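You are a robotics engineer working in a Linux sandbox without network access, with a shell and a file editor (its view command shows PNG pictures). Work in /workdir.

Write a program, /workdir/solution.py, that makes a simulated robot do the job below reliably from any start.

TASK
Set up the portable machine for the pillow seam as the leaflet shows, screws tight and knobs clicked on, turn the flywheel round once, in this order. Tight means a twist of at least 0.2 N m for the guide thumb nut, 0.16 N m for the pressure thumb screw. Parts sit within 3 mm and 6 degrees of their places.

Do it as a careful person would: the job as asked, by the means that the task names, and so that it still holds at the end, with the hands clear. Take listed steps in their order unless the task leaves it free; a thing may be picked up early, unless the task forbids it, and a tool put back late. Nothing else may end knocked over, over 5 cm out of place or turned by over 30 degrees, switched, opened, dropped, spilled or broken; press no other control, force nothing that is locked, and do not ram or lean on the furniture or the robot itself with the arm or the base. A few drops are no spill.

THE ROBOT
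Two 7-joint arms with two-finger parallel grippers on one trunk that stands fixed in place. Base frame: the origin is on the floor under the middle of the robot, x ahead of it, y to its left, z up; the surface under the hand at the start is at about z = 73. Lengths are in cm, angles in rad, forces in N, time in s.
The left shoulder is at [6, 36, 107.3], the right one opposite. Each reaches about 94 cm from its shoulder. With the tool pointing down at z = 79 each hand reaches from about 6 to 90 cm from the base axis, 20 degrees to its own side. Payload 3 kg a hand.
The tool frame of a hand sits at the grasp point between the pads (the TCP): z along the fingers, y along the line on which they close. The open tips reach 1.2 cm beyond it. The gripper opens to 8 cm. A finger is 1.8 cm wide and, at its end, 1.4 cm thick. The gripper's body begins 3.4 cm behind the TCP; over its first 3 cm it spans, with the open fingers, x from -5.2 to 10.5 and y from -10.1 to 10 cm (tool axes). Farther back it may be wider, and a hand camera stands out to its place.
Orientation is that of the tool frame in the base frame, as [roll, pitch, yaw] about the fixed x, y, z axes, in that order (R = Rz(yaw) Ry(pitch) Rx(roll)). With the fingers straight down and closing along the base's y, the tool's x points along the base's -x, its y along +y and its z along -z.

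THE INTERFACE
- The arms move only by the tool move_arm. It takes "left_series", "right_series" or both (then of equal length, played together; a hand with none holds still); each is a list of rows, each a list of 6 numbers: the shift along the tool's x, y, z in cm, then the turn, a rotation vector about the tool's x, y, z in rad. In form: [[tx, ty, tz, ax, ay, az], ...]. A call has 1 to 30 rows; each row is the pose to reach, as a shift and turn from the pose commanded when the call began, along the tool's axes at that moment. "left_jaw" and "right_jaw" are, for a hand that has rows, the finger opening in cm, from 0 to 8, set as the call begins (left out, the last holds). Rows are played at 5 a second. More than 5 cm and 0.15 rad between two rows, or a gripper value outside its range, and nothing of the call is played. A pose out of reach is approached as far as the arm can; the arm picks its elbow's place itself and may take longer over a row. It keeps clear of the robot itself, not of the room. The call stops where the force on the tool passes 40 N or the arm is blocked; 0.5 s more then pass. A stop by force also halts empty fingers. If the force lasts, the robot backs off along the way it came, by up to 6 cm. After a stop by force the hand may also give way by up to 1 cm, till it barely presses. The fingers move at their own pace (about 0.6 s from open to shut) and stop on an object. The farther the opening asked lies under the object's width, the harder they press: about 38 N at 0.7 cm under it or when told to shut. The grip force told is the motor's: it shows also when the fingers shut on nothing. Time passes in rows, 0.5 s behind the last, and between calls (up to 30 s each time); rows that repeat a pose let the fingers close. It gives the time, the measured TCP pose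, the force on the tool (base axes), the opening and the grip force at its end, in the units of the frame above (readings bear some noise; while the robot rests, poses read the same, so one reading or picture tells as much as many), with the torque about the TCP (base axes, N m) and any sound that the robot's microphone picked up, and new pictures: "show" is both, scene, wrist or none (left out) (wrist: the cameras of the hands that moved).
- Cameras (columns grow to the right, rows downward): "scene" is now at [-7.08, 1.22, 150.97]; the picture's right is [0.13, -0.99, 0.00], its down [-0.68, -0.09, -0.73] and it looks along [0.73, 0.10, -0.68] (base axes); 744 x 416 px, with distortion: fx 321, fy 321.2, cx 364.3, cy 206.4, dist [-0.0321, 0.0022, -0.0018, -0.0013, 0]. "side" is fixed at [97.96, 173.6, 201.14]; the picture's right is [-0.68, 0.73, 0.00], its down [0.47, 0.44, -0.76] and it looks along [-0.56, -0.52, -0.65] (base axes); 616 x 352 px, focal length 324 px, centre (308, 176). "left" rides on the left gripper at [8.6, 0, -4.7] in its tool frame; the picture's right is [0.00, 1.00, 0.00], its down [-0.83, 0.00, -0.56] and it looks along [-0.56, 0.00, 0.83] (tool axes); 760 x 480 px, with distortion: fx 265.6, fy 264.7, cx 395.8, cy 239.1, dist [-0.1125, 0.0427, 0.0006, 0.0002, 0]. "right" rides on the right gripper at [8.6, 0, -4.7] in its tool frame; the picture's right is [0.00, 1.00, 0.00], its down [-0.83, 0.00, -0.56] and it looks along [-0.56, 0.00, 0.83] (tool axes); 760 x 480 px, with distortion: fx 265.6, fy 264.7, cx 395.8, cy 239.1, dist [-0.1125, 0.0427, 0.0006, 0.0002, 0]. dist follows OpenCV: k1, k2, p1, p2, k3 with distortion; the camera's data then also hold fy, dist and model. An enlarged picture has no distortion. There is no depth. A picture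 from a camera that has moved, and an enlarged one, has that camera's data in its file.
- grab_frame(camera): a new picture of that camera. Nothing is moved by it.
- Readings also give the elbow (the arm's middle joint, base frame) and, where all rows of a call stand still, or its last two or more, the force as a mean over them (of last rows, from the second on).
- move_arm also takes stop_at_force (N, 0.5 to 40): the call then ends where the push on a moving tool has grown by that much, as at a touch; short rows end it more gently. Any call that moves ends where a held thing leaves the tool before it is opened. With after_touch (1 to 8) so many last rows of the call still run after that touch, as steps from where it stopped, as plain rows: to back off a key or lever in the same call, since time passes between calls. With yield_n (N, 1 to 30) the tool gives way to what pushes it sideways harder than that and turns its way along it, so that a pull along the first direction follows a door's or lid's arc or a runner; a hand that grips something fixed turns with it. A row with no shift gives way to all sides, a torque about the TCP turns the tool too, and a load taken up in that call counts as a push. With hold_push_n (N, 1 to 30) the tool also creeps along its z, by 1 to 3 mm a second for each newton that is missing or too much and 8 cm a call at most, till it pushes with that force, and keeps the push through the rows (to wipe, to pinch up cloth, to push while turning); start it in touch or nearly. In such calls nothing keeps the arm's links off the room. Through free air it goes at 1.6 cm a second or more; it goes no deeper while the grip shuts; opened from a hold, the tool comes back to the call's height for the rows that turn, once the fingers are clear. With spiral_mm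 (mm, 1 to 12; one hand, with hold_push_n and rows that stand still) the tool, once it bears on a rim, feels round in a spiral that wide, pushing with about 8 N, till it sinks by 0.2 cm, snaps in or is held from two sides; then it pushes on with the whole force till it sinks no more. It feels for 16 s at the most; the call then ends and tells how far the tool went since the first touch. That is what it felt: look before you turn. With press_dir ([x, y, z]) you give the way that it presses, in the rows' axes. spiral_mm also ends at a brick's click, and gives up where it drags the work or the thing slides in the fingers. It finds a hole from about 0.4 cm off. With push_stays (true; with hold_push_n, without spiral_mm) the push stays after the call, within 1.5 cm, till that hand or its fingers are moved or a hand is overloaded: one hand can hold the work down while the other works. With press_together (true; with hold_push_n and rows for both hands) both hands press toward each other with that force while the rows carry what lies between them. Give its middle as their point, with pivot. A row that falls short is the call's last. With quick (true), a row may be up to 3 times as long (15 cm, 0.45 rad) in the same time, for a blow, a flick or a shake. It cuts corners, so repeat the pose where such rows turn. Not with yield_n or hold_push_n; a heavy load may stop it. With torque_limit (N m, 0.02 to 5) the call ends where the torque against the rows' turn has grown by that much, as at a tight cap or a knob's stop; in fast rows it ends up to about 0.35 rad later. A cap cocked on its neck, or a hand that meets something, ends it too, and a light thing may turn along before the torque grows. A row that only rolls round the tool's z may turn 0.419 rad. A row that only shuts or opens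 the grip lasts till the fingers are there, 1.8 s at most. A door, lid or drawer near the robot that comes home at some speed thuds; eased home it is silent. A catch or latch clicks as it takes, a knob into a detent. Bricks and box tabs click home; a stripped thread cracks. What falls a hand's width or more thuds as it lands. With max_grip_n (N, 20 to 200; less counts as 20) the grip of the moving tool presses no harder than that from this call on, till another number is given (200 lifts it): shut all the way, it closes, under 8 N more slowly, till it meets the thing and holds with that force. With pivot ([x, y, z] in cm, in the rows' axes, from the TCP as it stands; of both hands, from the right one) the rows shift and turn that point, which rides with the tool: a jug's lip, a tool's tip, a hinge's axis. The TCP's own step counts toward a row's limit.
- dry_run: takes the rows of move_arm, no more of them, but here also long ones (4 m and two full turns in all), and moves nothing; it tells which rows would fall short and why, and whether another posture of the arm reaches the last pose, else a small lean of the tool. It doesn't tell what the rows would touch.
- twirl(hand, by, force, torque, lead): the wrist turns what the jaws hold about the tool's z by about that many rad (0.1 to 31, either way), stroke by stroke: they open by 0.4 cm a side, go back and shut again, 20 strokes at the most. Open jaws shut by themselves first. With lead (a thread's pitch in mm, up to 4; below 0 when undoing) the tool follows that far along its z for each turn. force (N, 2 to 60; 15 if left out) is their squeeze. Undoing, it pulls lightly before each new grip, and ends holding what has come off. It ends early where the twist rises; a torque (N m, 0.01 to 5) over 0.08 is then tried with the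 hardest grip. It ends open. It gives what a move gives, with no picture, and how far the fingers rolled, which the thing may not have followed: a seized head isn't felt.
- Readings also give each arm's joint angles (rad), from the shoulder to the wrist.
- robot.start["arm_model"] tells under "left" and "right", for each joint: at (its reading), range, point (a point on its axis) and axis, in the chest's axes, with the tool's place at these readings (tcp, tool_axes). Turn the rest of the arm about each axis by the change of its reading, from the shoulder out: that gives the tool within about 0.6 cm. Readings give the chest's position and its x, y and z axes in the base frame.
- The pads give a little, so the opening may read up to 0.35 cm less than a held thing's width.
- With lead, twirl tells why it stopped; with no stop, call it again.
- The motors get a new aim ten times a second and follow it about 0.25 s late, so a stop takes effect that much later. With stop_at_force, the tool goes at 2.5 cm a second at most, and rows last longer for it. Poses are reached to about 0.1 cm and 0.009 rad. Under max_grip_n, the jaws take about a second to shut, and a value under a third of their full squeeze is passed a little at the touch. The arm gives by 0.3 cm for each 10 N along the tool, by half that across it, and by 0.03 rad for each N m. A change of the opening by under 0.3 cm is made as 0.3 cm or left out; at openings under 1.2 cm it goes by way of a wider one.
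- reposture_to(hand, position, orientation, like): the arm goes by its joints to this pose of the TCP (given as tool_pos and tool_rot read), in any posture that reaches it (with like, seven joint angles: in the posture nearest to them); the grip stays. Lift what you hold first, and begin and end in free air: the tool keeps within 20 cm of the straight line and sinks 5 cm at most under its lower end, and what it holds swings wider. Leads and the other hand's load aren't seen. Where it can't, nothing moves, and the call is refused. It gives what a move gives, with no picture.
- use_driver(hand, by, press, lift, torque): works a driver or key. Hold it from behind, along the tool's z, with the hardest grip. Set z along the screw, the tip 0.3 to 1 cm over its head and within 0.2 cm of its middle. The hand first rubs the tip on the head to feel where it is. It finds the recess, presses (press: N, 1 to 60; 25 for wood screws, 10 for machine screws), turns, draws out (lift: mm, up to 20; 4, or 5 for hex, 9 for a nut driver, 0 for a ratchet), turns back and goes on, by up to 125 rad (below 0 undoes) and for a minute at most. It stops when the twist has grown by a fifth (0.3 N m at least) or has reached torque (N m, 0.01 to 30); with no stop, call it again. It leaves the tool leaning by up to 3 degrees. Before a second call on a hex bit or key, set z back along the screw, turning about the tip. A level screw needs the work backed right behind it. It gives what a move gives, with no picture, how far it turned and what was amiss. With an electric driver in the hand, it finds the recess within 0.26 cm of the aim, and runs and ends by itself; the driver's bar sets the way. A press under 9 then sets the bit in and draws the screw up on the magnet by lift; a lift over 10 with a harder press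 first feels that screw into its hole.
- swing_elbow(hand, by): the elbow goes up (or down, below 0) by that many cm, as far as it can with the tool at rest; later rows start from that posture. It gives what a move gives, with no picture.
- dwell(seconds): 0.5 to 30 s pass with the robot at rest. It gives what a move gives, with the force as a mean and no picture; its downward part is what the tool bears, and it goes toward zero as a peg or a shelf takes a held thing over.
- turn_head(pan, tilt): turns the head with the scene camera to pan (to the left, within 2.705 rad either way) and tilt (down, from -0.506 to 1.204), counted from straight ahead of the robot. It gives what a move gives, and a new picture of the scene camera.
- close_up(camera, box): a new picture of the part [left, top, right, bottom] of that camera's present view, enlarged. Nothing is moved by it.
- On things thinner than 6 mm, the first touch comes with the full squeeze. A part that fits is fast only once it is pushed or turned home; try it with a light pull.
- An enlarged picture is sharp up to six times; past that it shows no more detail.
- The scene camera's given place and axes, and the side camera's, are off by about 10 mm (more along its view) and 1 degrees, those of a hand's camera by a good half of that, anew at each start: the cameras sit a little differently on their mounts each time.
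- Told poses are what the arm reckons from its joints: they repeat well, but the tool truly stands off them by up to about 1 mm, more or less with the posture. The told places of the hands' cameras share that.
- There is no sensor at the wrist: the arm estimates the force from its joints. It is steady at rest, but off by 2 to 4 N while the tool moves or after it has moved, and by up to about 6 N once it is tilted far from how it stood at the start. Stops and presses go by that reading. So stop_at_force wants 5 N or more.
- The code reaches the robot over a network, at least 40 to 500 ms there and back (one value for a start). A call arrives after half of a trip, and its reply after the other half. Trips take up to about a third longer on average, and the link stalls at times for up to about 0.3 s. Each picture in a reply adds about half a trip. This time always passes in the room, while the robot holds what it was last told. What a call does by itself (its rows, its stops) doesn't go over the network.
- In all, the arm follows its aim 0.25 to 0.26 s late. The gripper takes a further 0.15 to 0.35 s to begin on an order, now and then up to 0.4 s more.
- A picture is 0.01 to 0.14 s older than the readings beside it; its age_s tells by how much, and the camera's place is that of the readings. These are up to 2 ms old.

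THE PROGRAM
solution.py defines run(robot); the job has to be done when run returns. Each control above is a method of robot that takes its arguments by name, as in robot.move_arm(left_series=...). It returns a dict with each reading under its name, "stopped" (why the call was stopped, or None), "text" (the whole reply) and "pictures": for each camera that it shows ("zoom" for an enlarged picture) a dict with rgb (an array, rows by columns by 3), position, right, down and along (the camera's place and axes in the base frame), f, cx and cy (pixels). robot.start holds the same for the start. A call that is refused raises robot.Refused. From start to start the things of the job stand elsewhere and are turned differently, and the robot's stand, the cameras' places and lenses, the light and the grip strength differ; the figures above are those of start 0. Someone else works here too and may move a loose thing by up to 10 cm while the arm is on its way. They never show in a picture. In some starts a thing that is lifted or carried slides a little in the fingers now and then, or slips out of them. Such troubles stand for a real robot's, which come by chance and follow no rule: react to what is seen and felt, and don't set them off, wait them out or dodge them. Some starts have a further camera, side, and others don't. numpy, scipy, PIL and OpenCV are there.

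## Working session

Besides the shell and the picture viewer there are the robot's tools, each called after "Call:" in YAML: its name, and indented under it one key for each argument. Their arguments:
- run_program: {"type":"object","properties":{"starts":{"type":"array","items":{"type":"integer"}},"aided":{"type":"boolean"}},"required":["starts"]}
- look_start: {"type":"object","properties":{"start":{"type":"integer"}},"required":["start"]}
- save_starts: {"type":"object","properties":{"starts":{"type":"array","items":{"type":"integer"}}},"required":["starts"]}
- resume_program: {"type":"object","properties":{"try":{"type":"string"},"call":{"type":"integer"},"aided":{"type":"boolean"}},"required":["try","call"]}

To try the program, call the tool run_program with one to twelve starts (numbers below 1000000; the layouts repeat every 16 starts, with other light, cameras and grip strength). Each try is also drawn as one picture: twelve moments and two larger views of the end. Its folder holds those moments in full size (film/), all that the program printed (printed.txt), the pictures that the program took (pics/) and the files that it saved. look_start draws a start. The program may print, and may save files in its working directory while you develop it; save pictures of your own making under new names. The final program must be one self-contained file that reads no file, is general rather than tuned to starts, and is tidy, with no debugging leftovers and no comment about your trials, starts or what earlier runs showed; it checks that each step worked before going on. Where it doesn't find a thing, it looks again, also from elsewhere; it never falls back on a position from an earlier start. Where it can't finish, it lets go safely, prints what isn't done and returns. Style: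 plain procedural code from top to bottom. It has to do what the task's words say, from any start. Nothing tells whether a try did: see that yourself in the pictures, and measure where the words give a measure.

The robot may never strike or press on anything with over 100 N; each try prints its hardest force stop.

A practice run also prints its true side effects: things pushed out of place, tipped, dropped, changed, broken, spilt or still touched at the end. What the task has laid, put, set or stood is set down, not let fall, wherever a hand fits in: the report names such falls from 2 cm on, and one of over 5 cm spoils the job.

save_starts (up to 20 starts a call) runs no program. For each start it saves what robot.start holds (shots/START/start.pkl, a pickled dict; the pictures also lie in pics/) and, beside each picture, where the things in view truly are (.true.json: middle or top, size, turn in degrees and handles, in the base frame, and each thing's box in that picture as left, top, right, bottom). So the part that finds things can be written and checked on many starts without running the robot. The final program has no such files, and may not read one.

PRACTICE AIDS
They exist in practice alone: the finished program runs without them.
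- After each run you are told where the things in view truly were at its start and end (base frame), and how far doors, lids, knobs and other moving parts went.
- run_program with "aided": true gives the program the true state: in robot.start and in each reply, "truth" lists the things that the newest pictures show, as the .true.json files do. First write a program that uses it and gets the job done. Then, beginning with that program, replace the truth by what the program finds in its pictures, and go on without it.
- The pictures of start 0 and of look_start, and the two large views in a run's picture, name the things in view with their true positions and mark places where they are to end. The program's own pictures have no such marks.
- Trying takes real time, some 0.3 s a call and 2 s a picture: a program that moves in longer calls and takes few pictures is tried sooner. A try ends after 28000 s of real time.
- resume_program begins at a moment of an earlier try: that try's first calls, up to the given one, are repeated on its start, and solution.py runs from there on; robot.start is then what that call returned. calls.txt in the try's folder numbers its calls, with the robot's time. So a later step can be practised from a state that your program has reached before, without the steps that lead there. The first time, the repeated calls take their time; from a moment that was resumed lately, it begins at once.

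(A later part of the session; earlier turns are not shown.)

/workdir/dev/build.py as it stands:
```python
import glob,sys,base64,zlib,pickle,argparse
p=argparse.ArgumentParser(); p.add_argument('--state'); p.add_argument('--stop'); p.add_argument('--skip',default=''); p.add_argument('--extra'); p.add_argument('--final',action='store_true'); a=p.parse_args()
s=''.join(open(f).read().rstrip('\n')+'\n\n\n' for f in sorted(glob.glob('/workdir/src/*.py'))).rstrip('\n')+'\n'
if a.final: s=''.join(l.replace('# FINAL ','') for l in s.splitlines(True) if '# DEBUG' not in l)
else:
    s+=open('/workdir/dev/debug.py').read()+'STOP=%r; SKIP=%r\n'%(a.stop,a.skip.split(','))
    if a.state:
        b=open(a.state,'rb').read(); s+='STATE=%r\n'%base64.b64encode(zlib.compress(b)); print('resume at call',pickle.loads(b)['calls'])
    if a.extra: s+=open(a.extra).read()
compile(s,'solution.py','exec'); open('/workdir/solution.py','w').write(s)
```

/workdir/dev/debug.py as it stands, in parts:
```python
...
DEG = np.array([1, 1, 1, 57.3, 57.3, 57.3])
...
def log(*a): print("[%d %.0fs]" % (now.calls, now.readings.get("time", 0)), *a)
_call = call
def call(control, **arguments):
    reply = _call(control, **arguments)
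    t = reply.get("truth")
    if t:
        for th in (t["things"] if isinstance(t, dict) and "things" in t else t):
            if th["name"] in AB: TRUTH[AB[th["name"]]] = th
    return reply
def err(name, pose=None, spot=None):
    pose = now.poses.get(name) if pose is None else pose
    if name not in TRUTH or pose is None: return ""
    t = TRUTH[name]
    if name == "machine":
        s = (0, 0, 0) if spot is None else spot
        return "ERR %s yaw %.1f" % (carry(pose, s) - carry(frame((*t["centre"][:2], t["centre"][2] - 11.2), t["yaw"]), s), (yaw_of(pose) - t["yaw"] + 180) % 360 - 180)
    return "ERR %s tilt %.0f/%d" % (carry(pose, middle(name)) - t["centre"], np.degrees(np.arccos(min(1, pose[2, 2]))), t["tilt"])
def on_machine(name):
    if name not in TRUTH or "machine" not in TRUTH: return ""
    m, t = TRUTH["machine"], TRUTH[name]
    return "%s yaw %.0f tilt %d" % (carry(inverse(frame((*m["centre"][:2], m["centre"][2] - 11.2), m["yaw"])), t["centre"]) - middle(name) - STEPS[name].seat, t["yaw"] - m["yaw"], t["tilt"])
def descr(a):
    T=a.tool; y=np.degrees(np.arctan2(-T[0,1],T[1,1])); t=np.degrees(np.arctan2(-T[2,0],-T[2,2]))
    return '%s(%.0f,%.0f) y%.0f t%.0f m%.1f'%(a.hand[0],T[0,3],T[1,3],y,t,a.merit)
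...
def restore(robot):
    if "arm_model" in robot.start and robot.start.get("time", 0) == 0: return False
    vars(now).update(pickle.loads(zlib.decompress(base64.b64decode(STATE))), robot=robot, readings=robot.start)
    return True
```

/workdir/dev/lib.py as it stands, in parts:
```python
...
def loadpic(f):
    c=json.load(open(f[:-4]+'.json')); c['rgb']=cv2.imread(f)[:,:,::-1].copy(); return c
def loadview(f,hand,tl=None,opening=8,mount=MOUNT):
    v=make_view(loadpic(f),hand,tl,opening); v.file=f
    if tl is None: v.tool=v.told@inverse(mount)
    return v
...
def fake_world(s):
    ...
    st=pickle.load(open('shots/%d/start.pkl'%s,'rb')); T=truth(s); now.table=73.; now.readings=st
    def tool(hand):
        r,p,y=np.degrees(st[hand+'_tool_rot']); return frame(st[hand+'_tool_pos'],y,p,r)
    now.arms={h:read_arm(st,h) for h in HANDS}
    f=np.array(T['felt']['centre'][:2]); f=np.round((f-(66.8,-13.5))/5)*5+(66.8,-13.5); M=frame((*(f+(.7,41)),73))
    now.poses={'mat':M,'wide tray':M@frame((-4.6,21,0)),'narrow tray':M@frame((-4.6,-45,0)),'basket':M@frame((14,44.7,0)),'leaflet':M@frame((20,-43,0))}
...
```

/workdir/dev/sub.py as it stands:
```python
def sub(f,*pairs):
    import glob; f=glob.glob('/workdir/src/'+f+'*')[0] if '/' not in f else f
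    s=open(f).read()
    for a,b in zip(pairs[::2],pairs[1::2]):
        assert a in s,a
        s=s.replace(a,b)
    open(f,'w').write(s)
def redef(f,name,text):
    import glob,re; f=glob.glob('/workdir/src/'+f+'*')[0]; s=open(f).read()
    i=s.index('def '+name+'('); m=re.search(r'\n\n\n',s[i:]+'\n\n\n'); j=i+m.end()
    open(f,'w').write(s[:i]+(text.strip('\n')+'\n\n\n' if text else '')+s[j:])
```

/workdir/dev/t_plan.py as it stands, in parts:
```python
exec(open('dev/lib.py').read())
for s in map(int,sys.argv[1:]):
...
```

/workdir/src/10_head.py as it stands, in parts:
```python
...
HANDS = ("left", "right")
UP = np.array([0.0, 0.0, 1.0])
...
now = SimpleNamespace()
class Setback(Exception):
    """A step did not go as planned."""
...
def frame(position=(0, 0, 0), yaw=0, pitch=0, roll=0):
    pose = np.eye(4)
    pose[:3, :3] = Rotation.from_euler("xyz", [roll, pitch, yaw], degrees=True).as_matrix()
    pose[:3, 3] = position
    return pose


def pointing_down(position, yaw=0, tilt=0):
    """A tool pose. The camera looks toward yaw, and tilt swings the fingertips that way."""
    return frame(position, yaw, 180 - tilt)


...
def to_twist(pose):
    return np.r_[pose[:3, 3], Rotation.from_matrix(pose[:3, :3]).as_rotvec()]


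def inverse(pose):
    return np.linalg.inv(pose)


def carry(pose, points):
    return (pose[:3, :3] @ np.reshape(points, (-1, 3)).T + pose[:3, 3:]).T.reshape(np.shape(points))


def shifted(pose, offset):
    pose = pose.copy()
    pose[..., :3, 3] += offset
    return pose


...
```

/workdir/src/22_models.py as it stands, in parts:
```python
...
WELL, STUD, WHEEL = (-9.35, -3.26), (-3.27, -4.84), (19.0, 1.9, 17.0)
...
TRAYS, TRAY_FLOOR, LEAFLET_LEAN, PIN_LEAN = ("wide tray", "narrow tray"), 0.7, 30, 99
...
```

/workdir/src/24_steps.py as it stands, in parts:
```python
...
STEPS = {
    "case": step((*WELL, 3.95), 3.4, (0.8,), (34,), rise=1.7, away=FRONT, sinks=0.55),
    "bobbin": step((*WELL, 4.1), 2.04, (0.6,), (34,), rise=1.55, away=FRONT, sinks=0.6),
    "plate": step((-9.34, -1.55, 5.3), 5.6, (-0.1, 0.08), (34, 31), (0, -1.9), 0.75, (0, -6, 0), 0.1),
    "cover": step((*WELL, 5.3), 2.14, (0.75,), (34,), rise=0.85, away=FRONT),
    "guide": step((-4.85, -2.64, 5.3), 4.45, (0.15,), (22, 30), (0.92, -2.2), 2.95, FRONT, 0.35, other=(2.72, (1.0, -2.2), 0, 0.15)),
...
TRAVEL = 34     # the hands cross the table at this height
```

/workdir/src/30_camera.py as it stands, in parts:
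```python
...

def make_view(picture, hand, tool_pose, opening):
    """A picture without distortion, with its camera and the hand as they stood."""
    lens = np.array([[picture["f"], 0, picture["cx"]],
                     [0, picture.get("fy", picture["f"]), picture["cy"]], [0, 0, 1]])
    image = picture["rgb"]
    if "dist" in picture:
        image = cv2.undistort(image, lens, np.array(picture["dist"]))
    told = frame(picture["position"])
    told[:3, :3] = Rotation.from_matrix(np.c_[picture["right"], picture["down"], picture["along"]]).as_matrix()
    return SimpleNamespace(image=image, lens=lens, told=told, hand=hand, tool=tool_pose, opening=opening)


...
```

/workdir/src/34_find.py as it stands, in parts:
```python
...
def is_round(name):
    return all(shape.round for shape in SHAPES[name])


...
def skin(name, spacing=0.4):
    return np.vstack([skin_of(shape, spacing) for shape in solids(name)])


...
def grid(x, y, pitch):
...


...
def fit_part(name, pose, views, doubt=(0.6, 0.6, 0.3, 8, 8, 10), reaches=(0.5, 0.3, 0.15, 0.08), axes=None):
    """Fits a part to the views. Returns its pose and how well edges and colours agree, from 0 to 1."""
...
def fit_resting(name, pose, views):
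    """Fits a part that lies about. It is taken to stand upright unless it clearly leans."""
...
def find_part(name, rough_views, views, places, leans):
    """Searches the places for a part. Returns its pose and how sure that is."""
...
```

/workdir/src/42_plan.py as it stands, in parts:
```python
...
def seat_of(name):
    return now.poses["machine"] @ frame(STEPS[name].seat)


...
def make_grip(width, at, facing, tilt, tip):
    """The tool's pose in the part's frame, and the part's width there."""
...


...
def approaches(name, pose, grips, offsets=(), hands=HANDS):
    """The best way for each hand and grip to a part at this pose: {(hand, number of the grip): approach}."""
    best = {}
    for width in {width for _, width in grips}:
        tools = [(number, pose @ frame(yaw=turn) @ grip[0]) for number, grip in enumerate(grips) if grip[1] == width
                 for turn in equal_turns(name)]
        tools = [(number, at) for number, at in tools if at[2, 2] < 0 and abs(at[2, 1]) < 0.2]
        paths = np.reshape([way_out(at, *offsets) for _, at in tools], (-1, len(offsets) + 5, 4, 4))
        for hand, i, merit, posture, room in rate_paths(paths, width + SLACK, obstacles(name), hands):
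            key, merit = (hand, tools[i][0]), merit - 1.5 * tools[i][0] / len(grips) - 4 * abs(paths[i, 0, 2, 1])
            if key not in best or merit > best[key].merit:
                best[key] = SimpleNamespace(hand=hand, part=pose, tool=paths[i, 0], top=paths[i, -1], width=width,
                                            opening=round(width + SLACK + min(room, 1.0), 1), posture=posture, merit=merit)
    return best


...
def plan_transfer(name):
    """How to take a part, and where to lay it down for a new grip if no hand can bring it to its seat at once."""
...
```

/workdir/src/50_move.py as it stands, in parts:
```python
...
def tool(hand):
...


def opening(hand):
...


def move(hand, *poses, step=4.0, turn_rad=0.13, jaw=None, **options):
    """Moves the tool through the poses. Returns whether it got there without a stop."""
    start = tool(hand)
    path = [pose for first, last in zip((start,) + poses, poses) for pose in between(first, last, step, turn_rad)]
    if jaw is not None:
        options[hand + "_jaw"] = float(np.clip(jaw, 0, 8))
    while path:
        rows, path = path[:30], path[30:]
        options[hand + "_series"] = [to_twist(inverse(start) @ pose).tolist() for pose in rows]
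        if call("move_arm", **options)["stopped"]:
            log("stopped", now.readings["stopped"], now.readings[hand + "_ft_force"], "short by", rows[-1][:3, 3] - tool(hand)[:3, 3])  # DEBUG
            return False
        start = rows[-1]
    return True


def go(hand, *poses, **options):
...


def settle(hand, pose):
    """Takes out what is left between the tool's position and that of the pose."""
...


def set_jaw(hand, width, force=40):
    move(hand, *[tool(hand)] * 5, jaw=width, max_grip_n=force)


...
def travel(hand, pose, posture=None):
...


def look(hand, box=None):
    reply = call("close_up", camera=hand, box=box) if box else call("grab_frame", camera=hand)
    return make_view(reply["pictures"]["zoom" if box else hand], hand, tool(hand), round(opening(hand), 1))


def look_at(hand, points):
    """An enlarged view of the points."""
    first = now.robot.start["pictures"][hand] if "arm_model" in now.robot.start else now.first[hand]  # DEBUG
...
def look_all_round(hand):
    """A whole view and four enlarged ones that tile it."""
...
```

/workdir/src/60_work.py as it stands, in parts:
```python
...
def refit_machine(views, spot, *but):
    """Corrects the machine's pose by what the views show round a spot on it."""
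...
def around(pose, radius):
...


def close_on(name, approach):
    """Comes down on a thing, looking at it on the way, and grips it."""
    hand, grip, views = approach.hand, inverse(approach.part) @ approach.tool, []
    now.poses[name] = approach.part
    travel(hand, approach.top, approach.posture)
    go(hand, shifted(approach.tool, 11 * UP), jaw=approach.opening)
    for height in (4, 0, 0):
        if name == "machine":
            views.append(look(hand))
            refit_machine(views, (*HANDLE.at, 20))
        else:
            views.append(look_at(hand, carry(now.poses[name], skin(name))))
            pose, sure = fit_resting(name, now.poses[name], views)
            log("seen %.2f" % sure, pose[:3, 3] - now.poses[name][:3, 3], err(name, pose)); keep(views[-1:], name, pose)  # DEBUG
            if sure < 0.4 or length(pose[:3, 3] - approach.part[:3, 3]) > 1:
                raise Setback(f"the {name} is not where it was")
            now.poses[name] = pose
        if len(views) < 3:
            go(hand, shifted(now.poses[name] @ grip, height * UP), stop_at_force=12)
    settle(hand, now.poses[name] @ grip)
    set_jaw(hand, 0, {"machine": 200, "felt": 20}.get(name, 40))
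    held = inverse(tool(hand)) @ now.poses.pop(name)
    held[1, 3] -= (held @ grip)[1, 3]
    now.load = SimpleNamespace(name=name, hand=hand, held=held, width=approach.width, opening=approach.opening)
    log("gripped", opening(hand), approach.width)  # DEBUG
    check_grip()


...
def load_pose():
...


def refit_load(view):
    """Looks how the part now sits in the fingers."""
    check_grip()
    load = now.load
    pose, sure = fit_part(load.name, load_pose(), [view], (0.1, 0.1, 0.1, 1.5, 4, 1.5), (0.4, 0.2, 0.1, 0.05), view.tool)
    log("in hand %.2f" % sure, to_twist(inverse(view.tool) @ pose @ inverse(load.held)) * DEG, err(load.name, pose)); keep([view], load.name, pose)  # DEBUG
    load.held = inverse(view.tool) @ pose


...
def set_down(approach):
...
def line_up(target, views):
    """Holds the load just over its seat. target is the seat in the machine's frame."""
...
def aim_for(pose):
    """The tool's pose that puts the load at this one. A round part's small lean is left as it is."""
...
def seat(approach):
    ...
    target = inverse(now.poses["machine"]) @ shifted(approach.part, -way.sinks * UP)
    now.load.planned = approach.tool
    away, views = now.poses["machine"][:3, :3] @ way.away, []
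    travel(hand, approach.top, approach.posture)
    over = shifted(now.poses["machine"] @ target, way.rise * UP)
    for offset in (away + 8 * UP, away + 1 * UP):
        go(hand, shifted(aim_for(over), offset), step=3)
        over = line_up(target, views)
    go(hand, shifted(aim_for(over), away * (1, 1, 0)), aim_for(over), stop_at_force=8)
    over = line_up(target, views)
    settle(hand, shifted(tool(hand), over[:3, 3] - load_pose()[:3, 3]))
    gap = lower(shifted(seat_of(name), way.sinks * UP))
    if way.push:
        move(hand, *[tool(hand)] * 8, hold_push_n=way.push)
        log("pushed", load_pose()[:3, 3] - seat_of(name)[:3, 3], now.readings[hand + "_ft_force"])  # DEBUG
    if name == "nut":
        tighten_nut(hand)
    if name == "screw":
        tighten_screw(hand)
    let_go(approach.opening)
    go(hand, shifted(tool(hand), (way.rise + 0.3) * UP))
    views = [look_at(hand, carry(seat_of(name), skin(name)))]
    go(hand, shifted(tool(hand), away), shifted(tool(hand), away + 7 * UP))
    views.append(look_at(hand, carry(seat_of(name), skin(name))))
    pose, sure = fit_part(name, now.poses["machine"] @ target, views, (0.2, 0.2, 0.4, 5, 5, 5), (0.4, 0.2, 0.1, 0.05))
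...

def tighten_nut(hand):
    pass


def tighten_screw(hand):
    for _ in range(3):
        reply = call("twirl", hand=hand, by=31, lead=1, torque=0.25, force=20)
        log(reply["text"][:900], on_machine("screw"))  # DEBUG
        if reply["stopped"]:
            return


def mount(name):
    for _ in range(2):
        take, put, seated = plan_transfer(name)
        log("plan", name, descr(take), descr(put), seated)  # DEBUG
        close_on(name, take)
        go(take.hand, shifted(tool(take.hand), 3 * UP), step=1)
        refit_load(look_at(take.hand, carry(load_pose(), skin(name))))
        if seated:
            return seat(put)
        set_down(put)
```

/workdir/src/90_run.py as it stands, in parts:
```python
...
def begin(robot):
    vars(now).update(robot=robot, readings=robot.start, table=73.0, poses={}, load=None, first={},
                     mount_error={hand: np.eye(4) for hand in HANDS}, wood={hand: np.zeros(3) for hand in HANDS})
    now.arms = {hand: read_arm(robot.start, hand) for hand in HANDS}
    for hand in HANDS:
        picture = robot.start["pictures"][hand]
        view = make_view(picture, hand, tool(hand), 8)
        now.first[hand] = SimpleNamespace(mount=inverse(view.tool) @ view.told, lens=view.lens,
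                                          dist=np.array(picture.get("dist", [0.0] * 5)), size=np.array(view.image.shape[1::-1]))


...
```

View /workdir/pics/a.png

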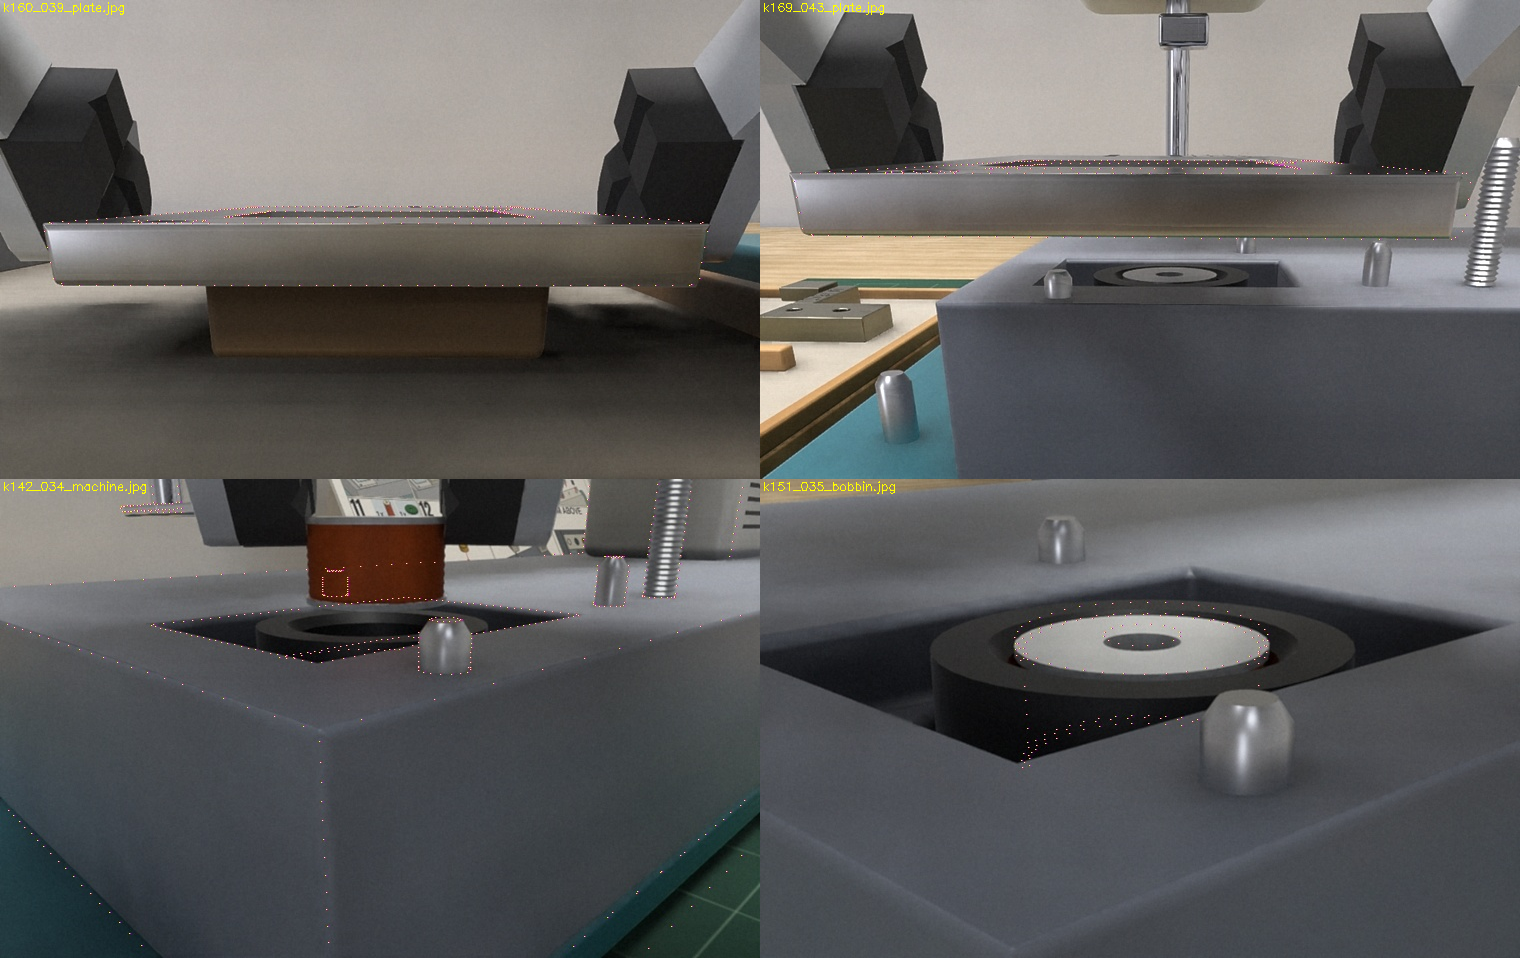

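```bash
cd /workdir; python3 - <<'E'
exec(open('dev/sub.py').read())
sub('42','part=pose, tool=paths[i, 0], top=paths[i, -1], width=width,','part=paths[i, 0] @ inverse(grips[key[1]][0]), tool=paths[i, 0], top=paths[i, -1], width=width,')
sub('24','0.75, (0, -6, 0)','0.78, (-1.2, -6, 0)')
sub('60','''    go(hand, shifted(aim_for(over), away * (1, 1, 0)), aim_for(over), stop_at_force=8)
    over = line_up(target, views)
    settle(hand, shifted(tool(hand), over[:3, 3] - load_pose()[:3, 3]))
''','''    go(hand, *[shifted(aim_for(over), now.poses["machine"][:3, :count] @ way.away[:count]) for count in (2, 1, 0)], stop_at_force=8)
    over = line_up(target, views)
    if not is_round(name):
        go(hand, aim_for(over))
        log("turn left", to_twist(inverse(over) @ load_pose()) * DEG)  # DEBUG
    settle(hand, shifted(tool(hand), over[:3, 3] - load_pose()[:3, 3]))
''')
redef('60','tighten_nut','''
def tighten_nut(hand):
    """Runs the nut down in strokes, as the machine's arm leaves no room for a whole turn."""
    def at(yaw):
        return now.poses["machine"] @ frame((*STUD, 6.3)) @ make_grip(0, (0, 0), 90 + yaw, 31, 0.35 if stroke else 0.8)[0]
    for stroke in range(60):
        if stroke:
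            go(hand, *[tool(hand)] * 3, at(38), jaw=3.3)
            if stroke % 6 == 1:
                refit_machine([look_at(hand, around(seat_of("nut"), 4))], STEPS["nut"].seat)
            settle(hand, at(38))
            set_jaw(hand, 0, 25)
        start = tool(hand)
        axis = frame(start[:3, 3])
        done = not move(hand, axis @ frame(yaw=-60 if stroke else -20) @ inverse(axis) @ start, turn_rad=0.1, torque_limit=0.3)
        log("stroke", stroke, now.readings[hand + "_ft_force"], now.readings[hand + "_ft_torque"], opening(hand), on_machine("nut"), TRUTH["machine"]["centre"])  # DEBUG
        if done:
            break
''')
E
python3 dev/build.py --state runs/017_start8/state_plate.pkl
```

```text
resume at call 151
```

Call:
resume_program:
  try: "017_start8"
  call: 151
  aided: true

```text
start 8: the program crashed; ended at 213 s after 4 calls; force stops 0; side effects: none; picture: runs/018_start8/film.png
truly, at the start (base frame, cm): portable machine middle [69.7, 0.1, 84.2], turned -126.0 degrees; bobbin case middle [56.8, 28.0, 74.4], turned -90.0 degrees; wound bobbin middle [56.8, 34.0, 74.3], turned -90.0 degrees; throat plate middle [66.3, 28.5, 74.7], turned -90.0 degrees; bobbin cover middle [56.8, 39.7, 74.5], turned -90.0 degrees; half-inch edge guide middle [77.6, 29.0, 74.3], turned -90.0 degrees; bed extension middle [74.2, 39.0, 75.6], turned -90.0 degrees; spool felt middle [71.8, -28.5, 74.7], turned -90.0 degrees; top spool middle [58.9, -34.8, 75.9], turned 42.0 degrees; spare bobbin middle [58.7, -42.7, 73.6], turned -107.0 degrees; guide thumb nut middle [62.5, 38.5, 74.4], turned -90.0 degrees; pressure thumb screw middle [79.2, -36.5, 74.5], turned -90.0 degrees; tension knob middle [70.1, -22.3, 73.8], turned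 99.0 degrees; width knob middle [86.0, -29.1, 73.8], turned 111.0 degrees; spool holder pin middle [75.3, -33.8, 74.5], turned 49.0 degrees; spool cap middle [63.8, -29.7, 74.3], turned -160.0 degrees
truly, at the end (base frame, cm): portable machine middle [66.3, 4.0, 84.2], turned -90.0 degrees; bobbin case middle [62.9, 13.3, 77.5], turned -179.0 degrees; wound bobbin middle [62.9, 13.3, 77.6], turned 179.0 degrees; throat plate middle [66.3, 28.5, 74.7], turned -90.0 degrees; bobbin cover middle [56.8, 39.7, 74.5], turned -90.0 degrees; half-inch edge guide middle [77.6, 29.0, 74.3], turned -90.0 degrees; bed extension middle [74.2, 39.0, 75.6], turned -90.0 degrees; spool felt middle [71.8, -28.5, 74.7], turned -90.0 degrees; top spool middle [58.9, -34.8, 75.9], turned 42.0 degrees; spare bobbin middle [58.7, -42.7, 73.6], turned -107.0 degrees; guide thumb nut middle [62.5, 38.5, 74.4], turned -90.0 degrees; pressure thumb screw middle [79.2, -36.5, 74.5], turned -90.0 degrees; tension knob middle [70.1, -22.3, 73.8], turned 99.0 degrees; width knob middle [86.0, -29.1, 73.8], turned 111.0 degrees; spool holder pin middle [75.3, -33.8, 74.5], turned 49.0 degrees; spool cap middle [63.8, -29.7, 74.3], turned -160.0 degrees
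[151 202s] ===== plate
[151 202s] plan plate l(64,29) y-0 t31 m2.4 l(63,13) y0 t31 m1.9 True
Traceback (most recent call last):
  File "solution.py", line 1318, in run
    mount(name)
    ~~~~~^^^^^^
  File "solution.py", line 1288, in mount
    close_on(name, take)
    ~~~~~~~~^^^^^^^^^^^^
  File "solution.py", line 1114, in close_on
    views.append(look_at(hand, carry(now.poses[name], skin(name))))
                 ~~~~~~~^^^^^^^^^^^^^^^^^^^^^^^^^^^^^^^^^^^^^^^^^^
  File "solution.py", line 1039, in look_at
    first = now.robot.start["pictures"][hand] if "arm_model" in now.robot.start else now.first[hand]  # DEBUG
            ~~~~~~~~~~~~~~~~~~~~~~~~~~~^^^^^^
KeyError: 'left'
```

```bash
cd /workdir; sed -i '/first = now.robot.start\["pictures"\]/d' src/50_move.py; python3 dev/build.py --state runs/017_start8/state_plate.pkl; ls runs | tail -3
```

```text
resume at call 151
016_start9
017_start8
018_start8
```

Call:
resume_program:
  try: "017_start8"
  call: 151
  aided: true

```text
start 8: the program crashed; ended at 269 s after 40 calls; force stops 0; side effects: none; picture: runs/019_start8/film.png
truly, at the start (base frame, cm): portable machine middle [69.7, 0.1, 84.2], turned -126.0 degrees; bobbin case middle [56.8, 28.0, 74.4], turned -90.0 degrees; wound bobbin middle [56.8, 34.0, 74.3], turned -90.0 degrees; throat plate middle [66.3, 28.5, 74.7], turned -90.0 degrees; bobbin cover middle [56.8, 39.7, 74.5], turned -90.0 degrees; half-inch edge guide middle [77.6, 29.0, 74.3], turned -90.0 degrees; bed extension middle [74.2, 39.0, 75.6], turned -90.0 degrees; spool felt middle [71.8, -28.5, 74.7], turned -90.0 degrees; top spool middle [58.9, -34.8, 75.9], turned 42.0 degrees; spare bobbin middle [58.7, -42.7, 73.6], turned -107.0 degrees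; guide thumb nut middle [62.5, 38.5, 74.4], turned -90.0 degrees; pressure thumb screw middle [79.2, -36.5, 74.5], turned -90.0 degrees; tension knob middle [70.1, -22.3, 73.8], turned 99.0 degrees; width knob middle [86.0, -29.1, 73.8], turned 111.0 degrees; spool holder pin middle [75.3, -33.8, 74.5], turned 49.0 degrees; spool cap middle [63.8, -29.7, 74.3], turned -160.0 degrees
truly, at the end (base frame, cm): portable machine middle [66.3, 4.0, 84.2], turned -90.0 degrees; bobbin case middle [62.9, 13.3, 77.5], turned -179.0 degrees; wound bobbin middle [62.9, 13.3, 77.6], turned 179.0 degrees; throat plate middle [64.8, 13.6, 78.7], turned -87.0 degrees; bobbin cover middle [55.9, 34.8, 74.5], turned -89.0 degrees; half-inch edge guide middle [77.6, 29.0, 74.3], turned -90.0 degrees; bed extension middle [74.2, 39.0, 75.6], turned -90.0 degrees; spool felt middle [71.8, -28.5, 74.7], turned -90.0 degrees; top spool middle [58.9, -34.8, 75.9], turned 42.0 degrees; spare bobbin middle [58.7, -42.7, 73.6], turned -107.0 degrees; guide thumb nut middle [62.5, 38.5, 74.4], turned -90.0 degrees; pressure thumb screw middle [79.2, -36.5, 74.5], turned -90.0 degrees; tension knob middle [70.1, -22.3, 73.8], turned 99.0 degrees; width knob middle [86.0, -29.1, 73.8], turned 111.0 degrees; spool holder pin middle [75.3, -33.8, 74.5], turned 49.0 degrees; spool cap middle [63.8, -29.7, 74.3], turned -160.0 degrees
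truly, parts that move: flywheel turns from 0 (shut) to 360 (open) degrees: 0 at the start, 0 to 0 on the way, 0 at the end; portable needle bar slides from -30 (shut) to 2 (open) mm: -0.1 at the start, -0.1 to -0.1 on the way, -0.1 at the end
[151 202s] ===== plate
[151 202s] plan plate l(64,29) y-0 t31 m2.4 l(63,13) y0 t31 m1.9 True
[156 213s] seen 0.93 [ 0.02 -0.   -0.06] ERR [ 0.02  0.04 -0.01] tilt 0/0
[158 217s] seen 0.93 [-0.02  0.    0.04] ERR [-0.    0.04  0.03] tilt 0/0
[160 220s] seen 0.92 [-0.  0.  0.] ERR [-0.    0.04  0.03] tilt 0/0
[163 224s] gripped 5.52 5.6
[165 226s] in hand 0.74 [ 0.04 -0.04 -0.02  1.27  0.35  1.49] ERR [-0.   -0.16 -0.06] tilt 1/0
[169 235s] in hand 0.73 [-0.02 -0.03  0.01  0.08  0.2   0.58] ERR [-0.   -0.19 -0.03] tilt 0/0
[169 235s] machine 0.79 [ 0.06  0.15 -0.08  0.03  0.   -0.44] ERR [-0.14  0.05 -0.08] yaw 0.1
[171 237s] in hand 0.82 [ 0.06 -0.01  0.03  0.65 -0.08  0.88] ERR [ 0.02 -0.25 -0.01] tilt 0/0
[171 237s] machine 0.73 [ 0.02  0.09 -0.06  0.06  0.01  0.18] ERR [-0.05  0.03 -0.14] yaw 0.2
[173 241s] in hand 0.80 [-0.09 -0.02 -0.02  0.34 -0.07  0.43] ERR [-0.05 -0.28 -0.06] tilt 0/1
[173 241s] machine 0.71 [-0.   -0.    0.01  0.02  0.03  0.02] ERR [-0.05  0.04 -0.14] yaw 0.3
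[174 243s] turn left [-0.03 -0.07 -0.    0.22 -0.1  -0.3 ]
[178 247s] stopped stopped in row 5 (left hand): the force on the tool changed by as much as was asked; the commanded pose now lies on the row's line, as far along as the tool got [-0.3, -1.9, -0.3] short by [-0.07 -0.02 -0.46]
[178 247s] lowered [ 0.03 -0.05  0.31] [-0.3, -1.9, -0.3] ERR [ 0.03 -0.28 -0.07] tilt 0/1
[183 252s] SEATED plate 0.88 [-0.27  0.15  0.26  0.18 -5.25  3.18] true [-0.26  0.05  0.15] yaw 3 tilt 5
[183 252s] ===== cover
[183 252s] plan cover l(57,40) y-0 t0 m6.7 l(55,15) y0 t0 m6.9 False
[187 262s] seen 0.93 [-0.01 -0.    0.  ] ERR [-0.02  0.07 -0.06] tilt 0/0
[189 266s] seen 0.55 [-0.  0.  0.] ERR [ 0.88  4.97 -0.06] tilt 0/0
[191 269s] seen 0.35 [ 0.01  0.   -0.02] ERR [ 0.89  4.97 -0.08] tilt 0/0
Traceback (most recent call last):
  File "solution.py", line 1317, in run
    mount(name)
    ~~~~~^^^^^^
  File "solution.py", line 1287, in mount
    close_on(name, take)
    ~~~~~~~~^^^^^^^^^^^^
  File "solution.py", line 1117, in close_on
    raise Setback(f"the {name} is not where it was")
<run_path>.Setback: the cover is not where it was
```

```bash
cd /workdir; python3 - <<'E'
exec(open('dev/sub.py').read())
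redef('50','call','''
def call(control, **arguments):
    reply = getattr(now.robot, control)(**arguments)
    now.calls += 1  # DEBUG
    if "left_tool_pos" in reply:
        note_readings(reply)
        if reply.get("heard") or [k for k in reply if "reach" in k or "leant" in k]: log("!!", control, reply.get("heard"), [k for k in reply if "reach" in k or "leant" in k])  # DEBUG
    return reply


def note_readings(reply):
    now.readings = reply
    for hand in HANDS:
        roll, pitch, yaw = np.degrees(reply[hand + "_tool_rot"])
        now.tools[hand] = frame(reply[hand + "_tool_pos"], yaw, pitch, roll)
''')
redef('50','tool','''
def tool(hand):
    return now.tools[hand]
''')
sub('50','''    if jaw is not None:''','''    path += [poses[-1]] * 2
    if jaw is not None:''','*[tool(hand)] * 5','*[tool(hand)] * 3')
redef('50','look','''
def look(hand, box=None):
    reply = call("close_up", camera=hand, box=box) if box else call("grab_frame", camera=hand)
    view = make_view(reply["pictures"]["zoom" if box else hand], hand, round(opening(hand), 1))
    view.tool = now.tools[hand] = view.told @ inverse(now.first[hand].mount)
    return view
''')
sub('30','def make_view(picture, hand, tool_pose, opening)','def make_view(picture, hand, opening)','tool=tool_pose, ','',', with its camera and the hand as they stood',', with the told pose of its camera')
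sub('90','make_view(picture, hand, tool(hand), 8)','make_view(picture, hand, 8)','inverse(view.tool)','inverse(tool(hand))','readings=robot.start, ','tools={}, ','    now.arms =','    note_readings(robot.start)\n    now.arms =')
sub('dev/lib.py','v=make_view(loadpic(f),hand,tl,opening);','v=make_view(loadpic(f),hand,opening); v.tool=tl;')
sub('dev/debug.py','robot=robot, readings=robot.start)','robot=robot, tools={}); note_readings(robot.start)')
sub('60','(0.1, 0.1, 0.1, 1.5, 4, 1.5)','(0.1, 0.1, 0.1, 0.003, 3, 0.003)',
'''            pose, sure = fit_resting(name, now.poses[name], views)
''','''            pose = fit_resting(name, now.poses[name], views)[0]
            sure = fit_part(name, pose, views[-1:], (0.03, 0.03, 0.03, 0.1, 0.1, 0.1), (0.15, 0.08))[1]
''')
redef('60','mount','''
def mount(name):
    for _ in range(5):
        try:
            take, put, seated = plan_transfer(name)
            log("plan", name, descr(take), descr(put), seated)  # DEBUG
            close_on(name, take)
            go(take.hand, shifted(tool(take.hand), 3 * UP), step=1)
            refit_load(look_at(take.hand, carry(load_pose(), skin(name))))
            if seated:
                return seat(put)
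            set_down(put)
        except Setback as why:
            log("SETBACK", why)  # DEBUG
            if now.load or "no hand" in str(why): raise
            find_again(name)
''')
open('src/52_survey.py','a').write('''def find_again(name):
    """Looks for a part round where it was last seen."""
    x, y = now.poses.pop(name)[:2, 3]
    hand, stations = HANDS[int(y < 0)], []
    for dx, dy, yaw in ((0, 7, 0), (0, -7, 0), (8, 0, 40), (-8, 0, -40)):
        travel(hand, pointing_down((np.clip(x + dx, 42, 70), y + dy, now.table + TRAVEL), yaw, -15))
        set_jaw(hand, 8)
        stations.append(look_all_round(hand))
        if len(stations) > 1:
            pose, sure = find_part(name, [views[0] for views in stations], sum([views[1:] for views in stations], []),
                                   grid((x - 18, x + 18), (y - 18, y + 18), 0.3), (PIN_LEAN, 0) if name == "pin" else (0,))
            log("again", name, "%.2f" % sure, err(name, pose))  # DEBUG
            if sure > 0.55:
                now.poses[name] = pose
                return
    raise Setback(f"the {name} is nowhere to be seen")


''')
E
python3 dev/build.py --state runs/017_start8/state_plate.pkl
```

```text
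resume at call 151
```

Call:
resume_program:
  try: "017_start8"
  call: 151
  aided: true

```text
start 8: the program crashed; ended at 230 s after 14 calls; force stops 0; side effects: pm plate is still touched; picture: runs/020_start8/film.png
truly, at the start (base frame, cm): portable machine middle [69.7, 0.1, 84.2], turned -126.0 degrees; bobbin case middle [56.8, 28.0, 74.4], turned -90.0 degrees; wound bobbin middle [56.8, 34.0, 74.3], turned -90.0 degrees; throat plate middle [66.3, 28.5, 74.7], turned -90.0 degrees; bobbin cover middle [56.8, 39.7, 74.5], turned -90.0 degrees; half-inch edge guide middle [77.6, 29.0, 74.3], turned -90.0 degrees; bed extension middle [74.2, 39.0, 75.6], turned -90.0 degrees; spool felt middle [71.8, -28.5, 74.7], turned -90.0 degrees; top spool middle [58.9, -34.8, 75.9], turned 42.0 degrees; spare bobbin middle [58.7, -42.7, 73.6], turned -107.0 degrees; guide thumb nut middle [62.5, 38.5, 74.4], turned -90.0 degrees; pressure thumb screw middle [79.2, -36.5, 74.5], turned -90.0 degrees; tension knob middle [70.1, -22.3, 73.8], turned 99.0 degrees; width knob middle [86.0, -29.1, 73.8], turned 111.0 degrees; spool holder pin middle [75.3, -33.8, 74.5], turned 49.0 degrees; spool cap middle [63.8, -29.7, 74.3], turned -160.0 degrees
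truly, at the end (base frame, cm): portable machine middle [66.3, 4.0, 84.2], turned -90.0 degrees; bobbin case middle [62.9, 13.3, 77.5], turned -179.0 degrees; wound bobbin middle [62.9, 13.3, 77.6], turned 179.0 degrees; throat plate middle [66.3, 28.7, 106.1], turned -91.0 degrees; bobbin cover middle [56.8, 39.7, 74.5], turned -90.0 degrees; half-inch edge guide middle [77.6, 29.0, 74.3], turned -90.0 degrees; bed extension middle [74.2, 39.0, 75.6], turned -90.0 degrees; spool felt middle [71.8, -28.5, 74.7], turned -90.0 degrees; top spool middle [58.9, -34.8, 75.9], turned 42.0 degrees; spare bobbin middle [58.7, -42.7, 73.6], turned -107.0 degrees; guide thumb nut middle [62.5, 38.5, 74.4], turned -90.0 degrees; pressure thumb screw middle [79.2, -36.5, 74.5], turned -90.0 degrees; tension knob middle [70.1, -22.3, 73.8], turned 99.0 degrees; width knob middle [86.0, -29.1, 73.8], turned 111.0 degrees; spool holder pin middle [75.3, -33.8, 74.5], turned 49.0 degrees; spool cap middle [63.8, -29.7, 74.3], turned -160.0 degrees
truly, parts that move: flywheel turns from 0 (shut) to 360 (open) degrees: 0 at the start, 0 to 0 on the way, 0 at the end; portable needle bar slides from -30 (shut) to 2 (open) mm: -0.1 at the start, -0.1 to -0.1 on the way, -0.1 at the end
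[151 202s] ===== plate
[151 202s] plan plate l(64,29) y-0 t31 m2.4 l(63,13) y0 t31 m1.9 True
[156 214s] seen 0.93 [ 0.04  0.05 -0.05] ERR [ 0.04  0.09 -0.01] tilt 0/0
[158 218s] seen 0.94 [-0.02 -0.02  0.04] ERR [0.02 0.07 0.03] tilt 0/0
[160 221s] seen 0.91 [-0.01 -0.    0.01] ERR [0.01 0.07 0.04] tilt 0/0
[161 224s] gripped 5.52 5.6
[163 226s] in hand 0.64 [-0.02 -0.07  0.03  0.    0.71 -0.  ] ERR [ 0.01 -0.11 -0.07] tilt 1/0
Traceback (most recent call last):
  File "solution.py", line 1351, in run
    mount(name)
    ~~~~~^^^^^^
  File "solution.py", line 1320, in mount
    return seat(put)
  File "solution.py", line 1255, in seat
    travel(hand, approach.top, approach.posture)
    ~~~~~~^^^^^^^^^^^^^^^^^^^^^^^^^^^^^^^^^^^^^^
  File "solution.py", line 1036, in travel
    swing_to(hand, pose, posture)
    ~~~~~~~~^^^^^^^^^^^^^^^^^^^^^
  File "solution.py", line 1021, in swing_to
    call("reposture_to", hand=hand, position=pose[:3, 3].tolist(), like=posture.tolist(),
    ~~~~^^^^^^^^^^^^^^^^^^^^^^^^^^^^^^^^^^^^^^^^^^^^^^^^^^^^^^^^^^^^^^^^^^^^^^^^^^^^^^^^^
  File "solution.py", line 1362, in call
    reply = _call(control, **arguments)
  File "solution.py", line 955, in call
    reply = getattr(now.robot, control)(**arguments)
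Refused: it found no way there; nothing moved
```

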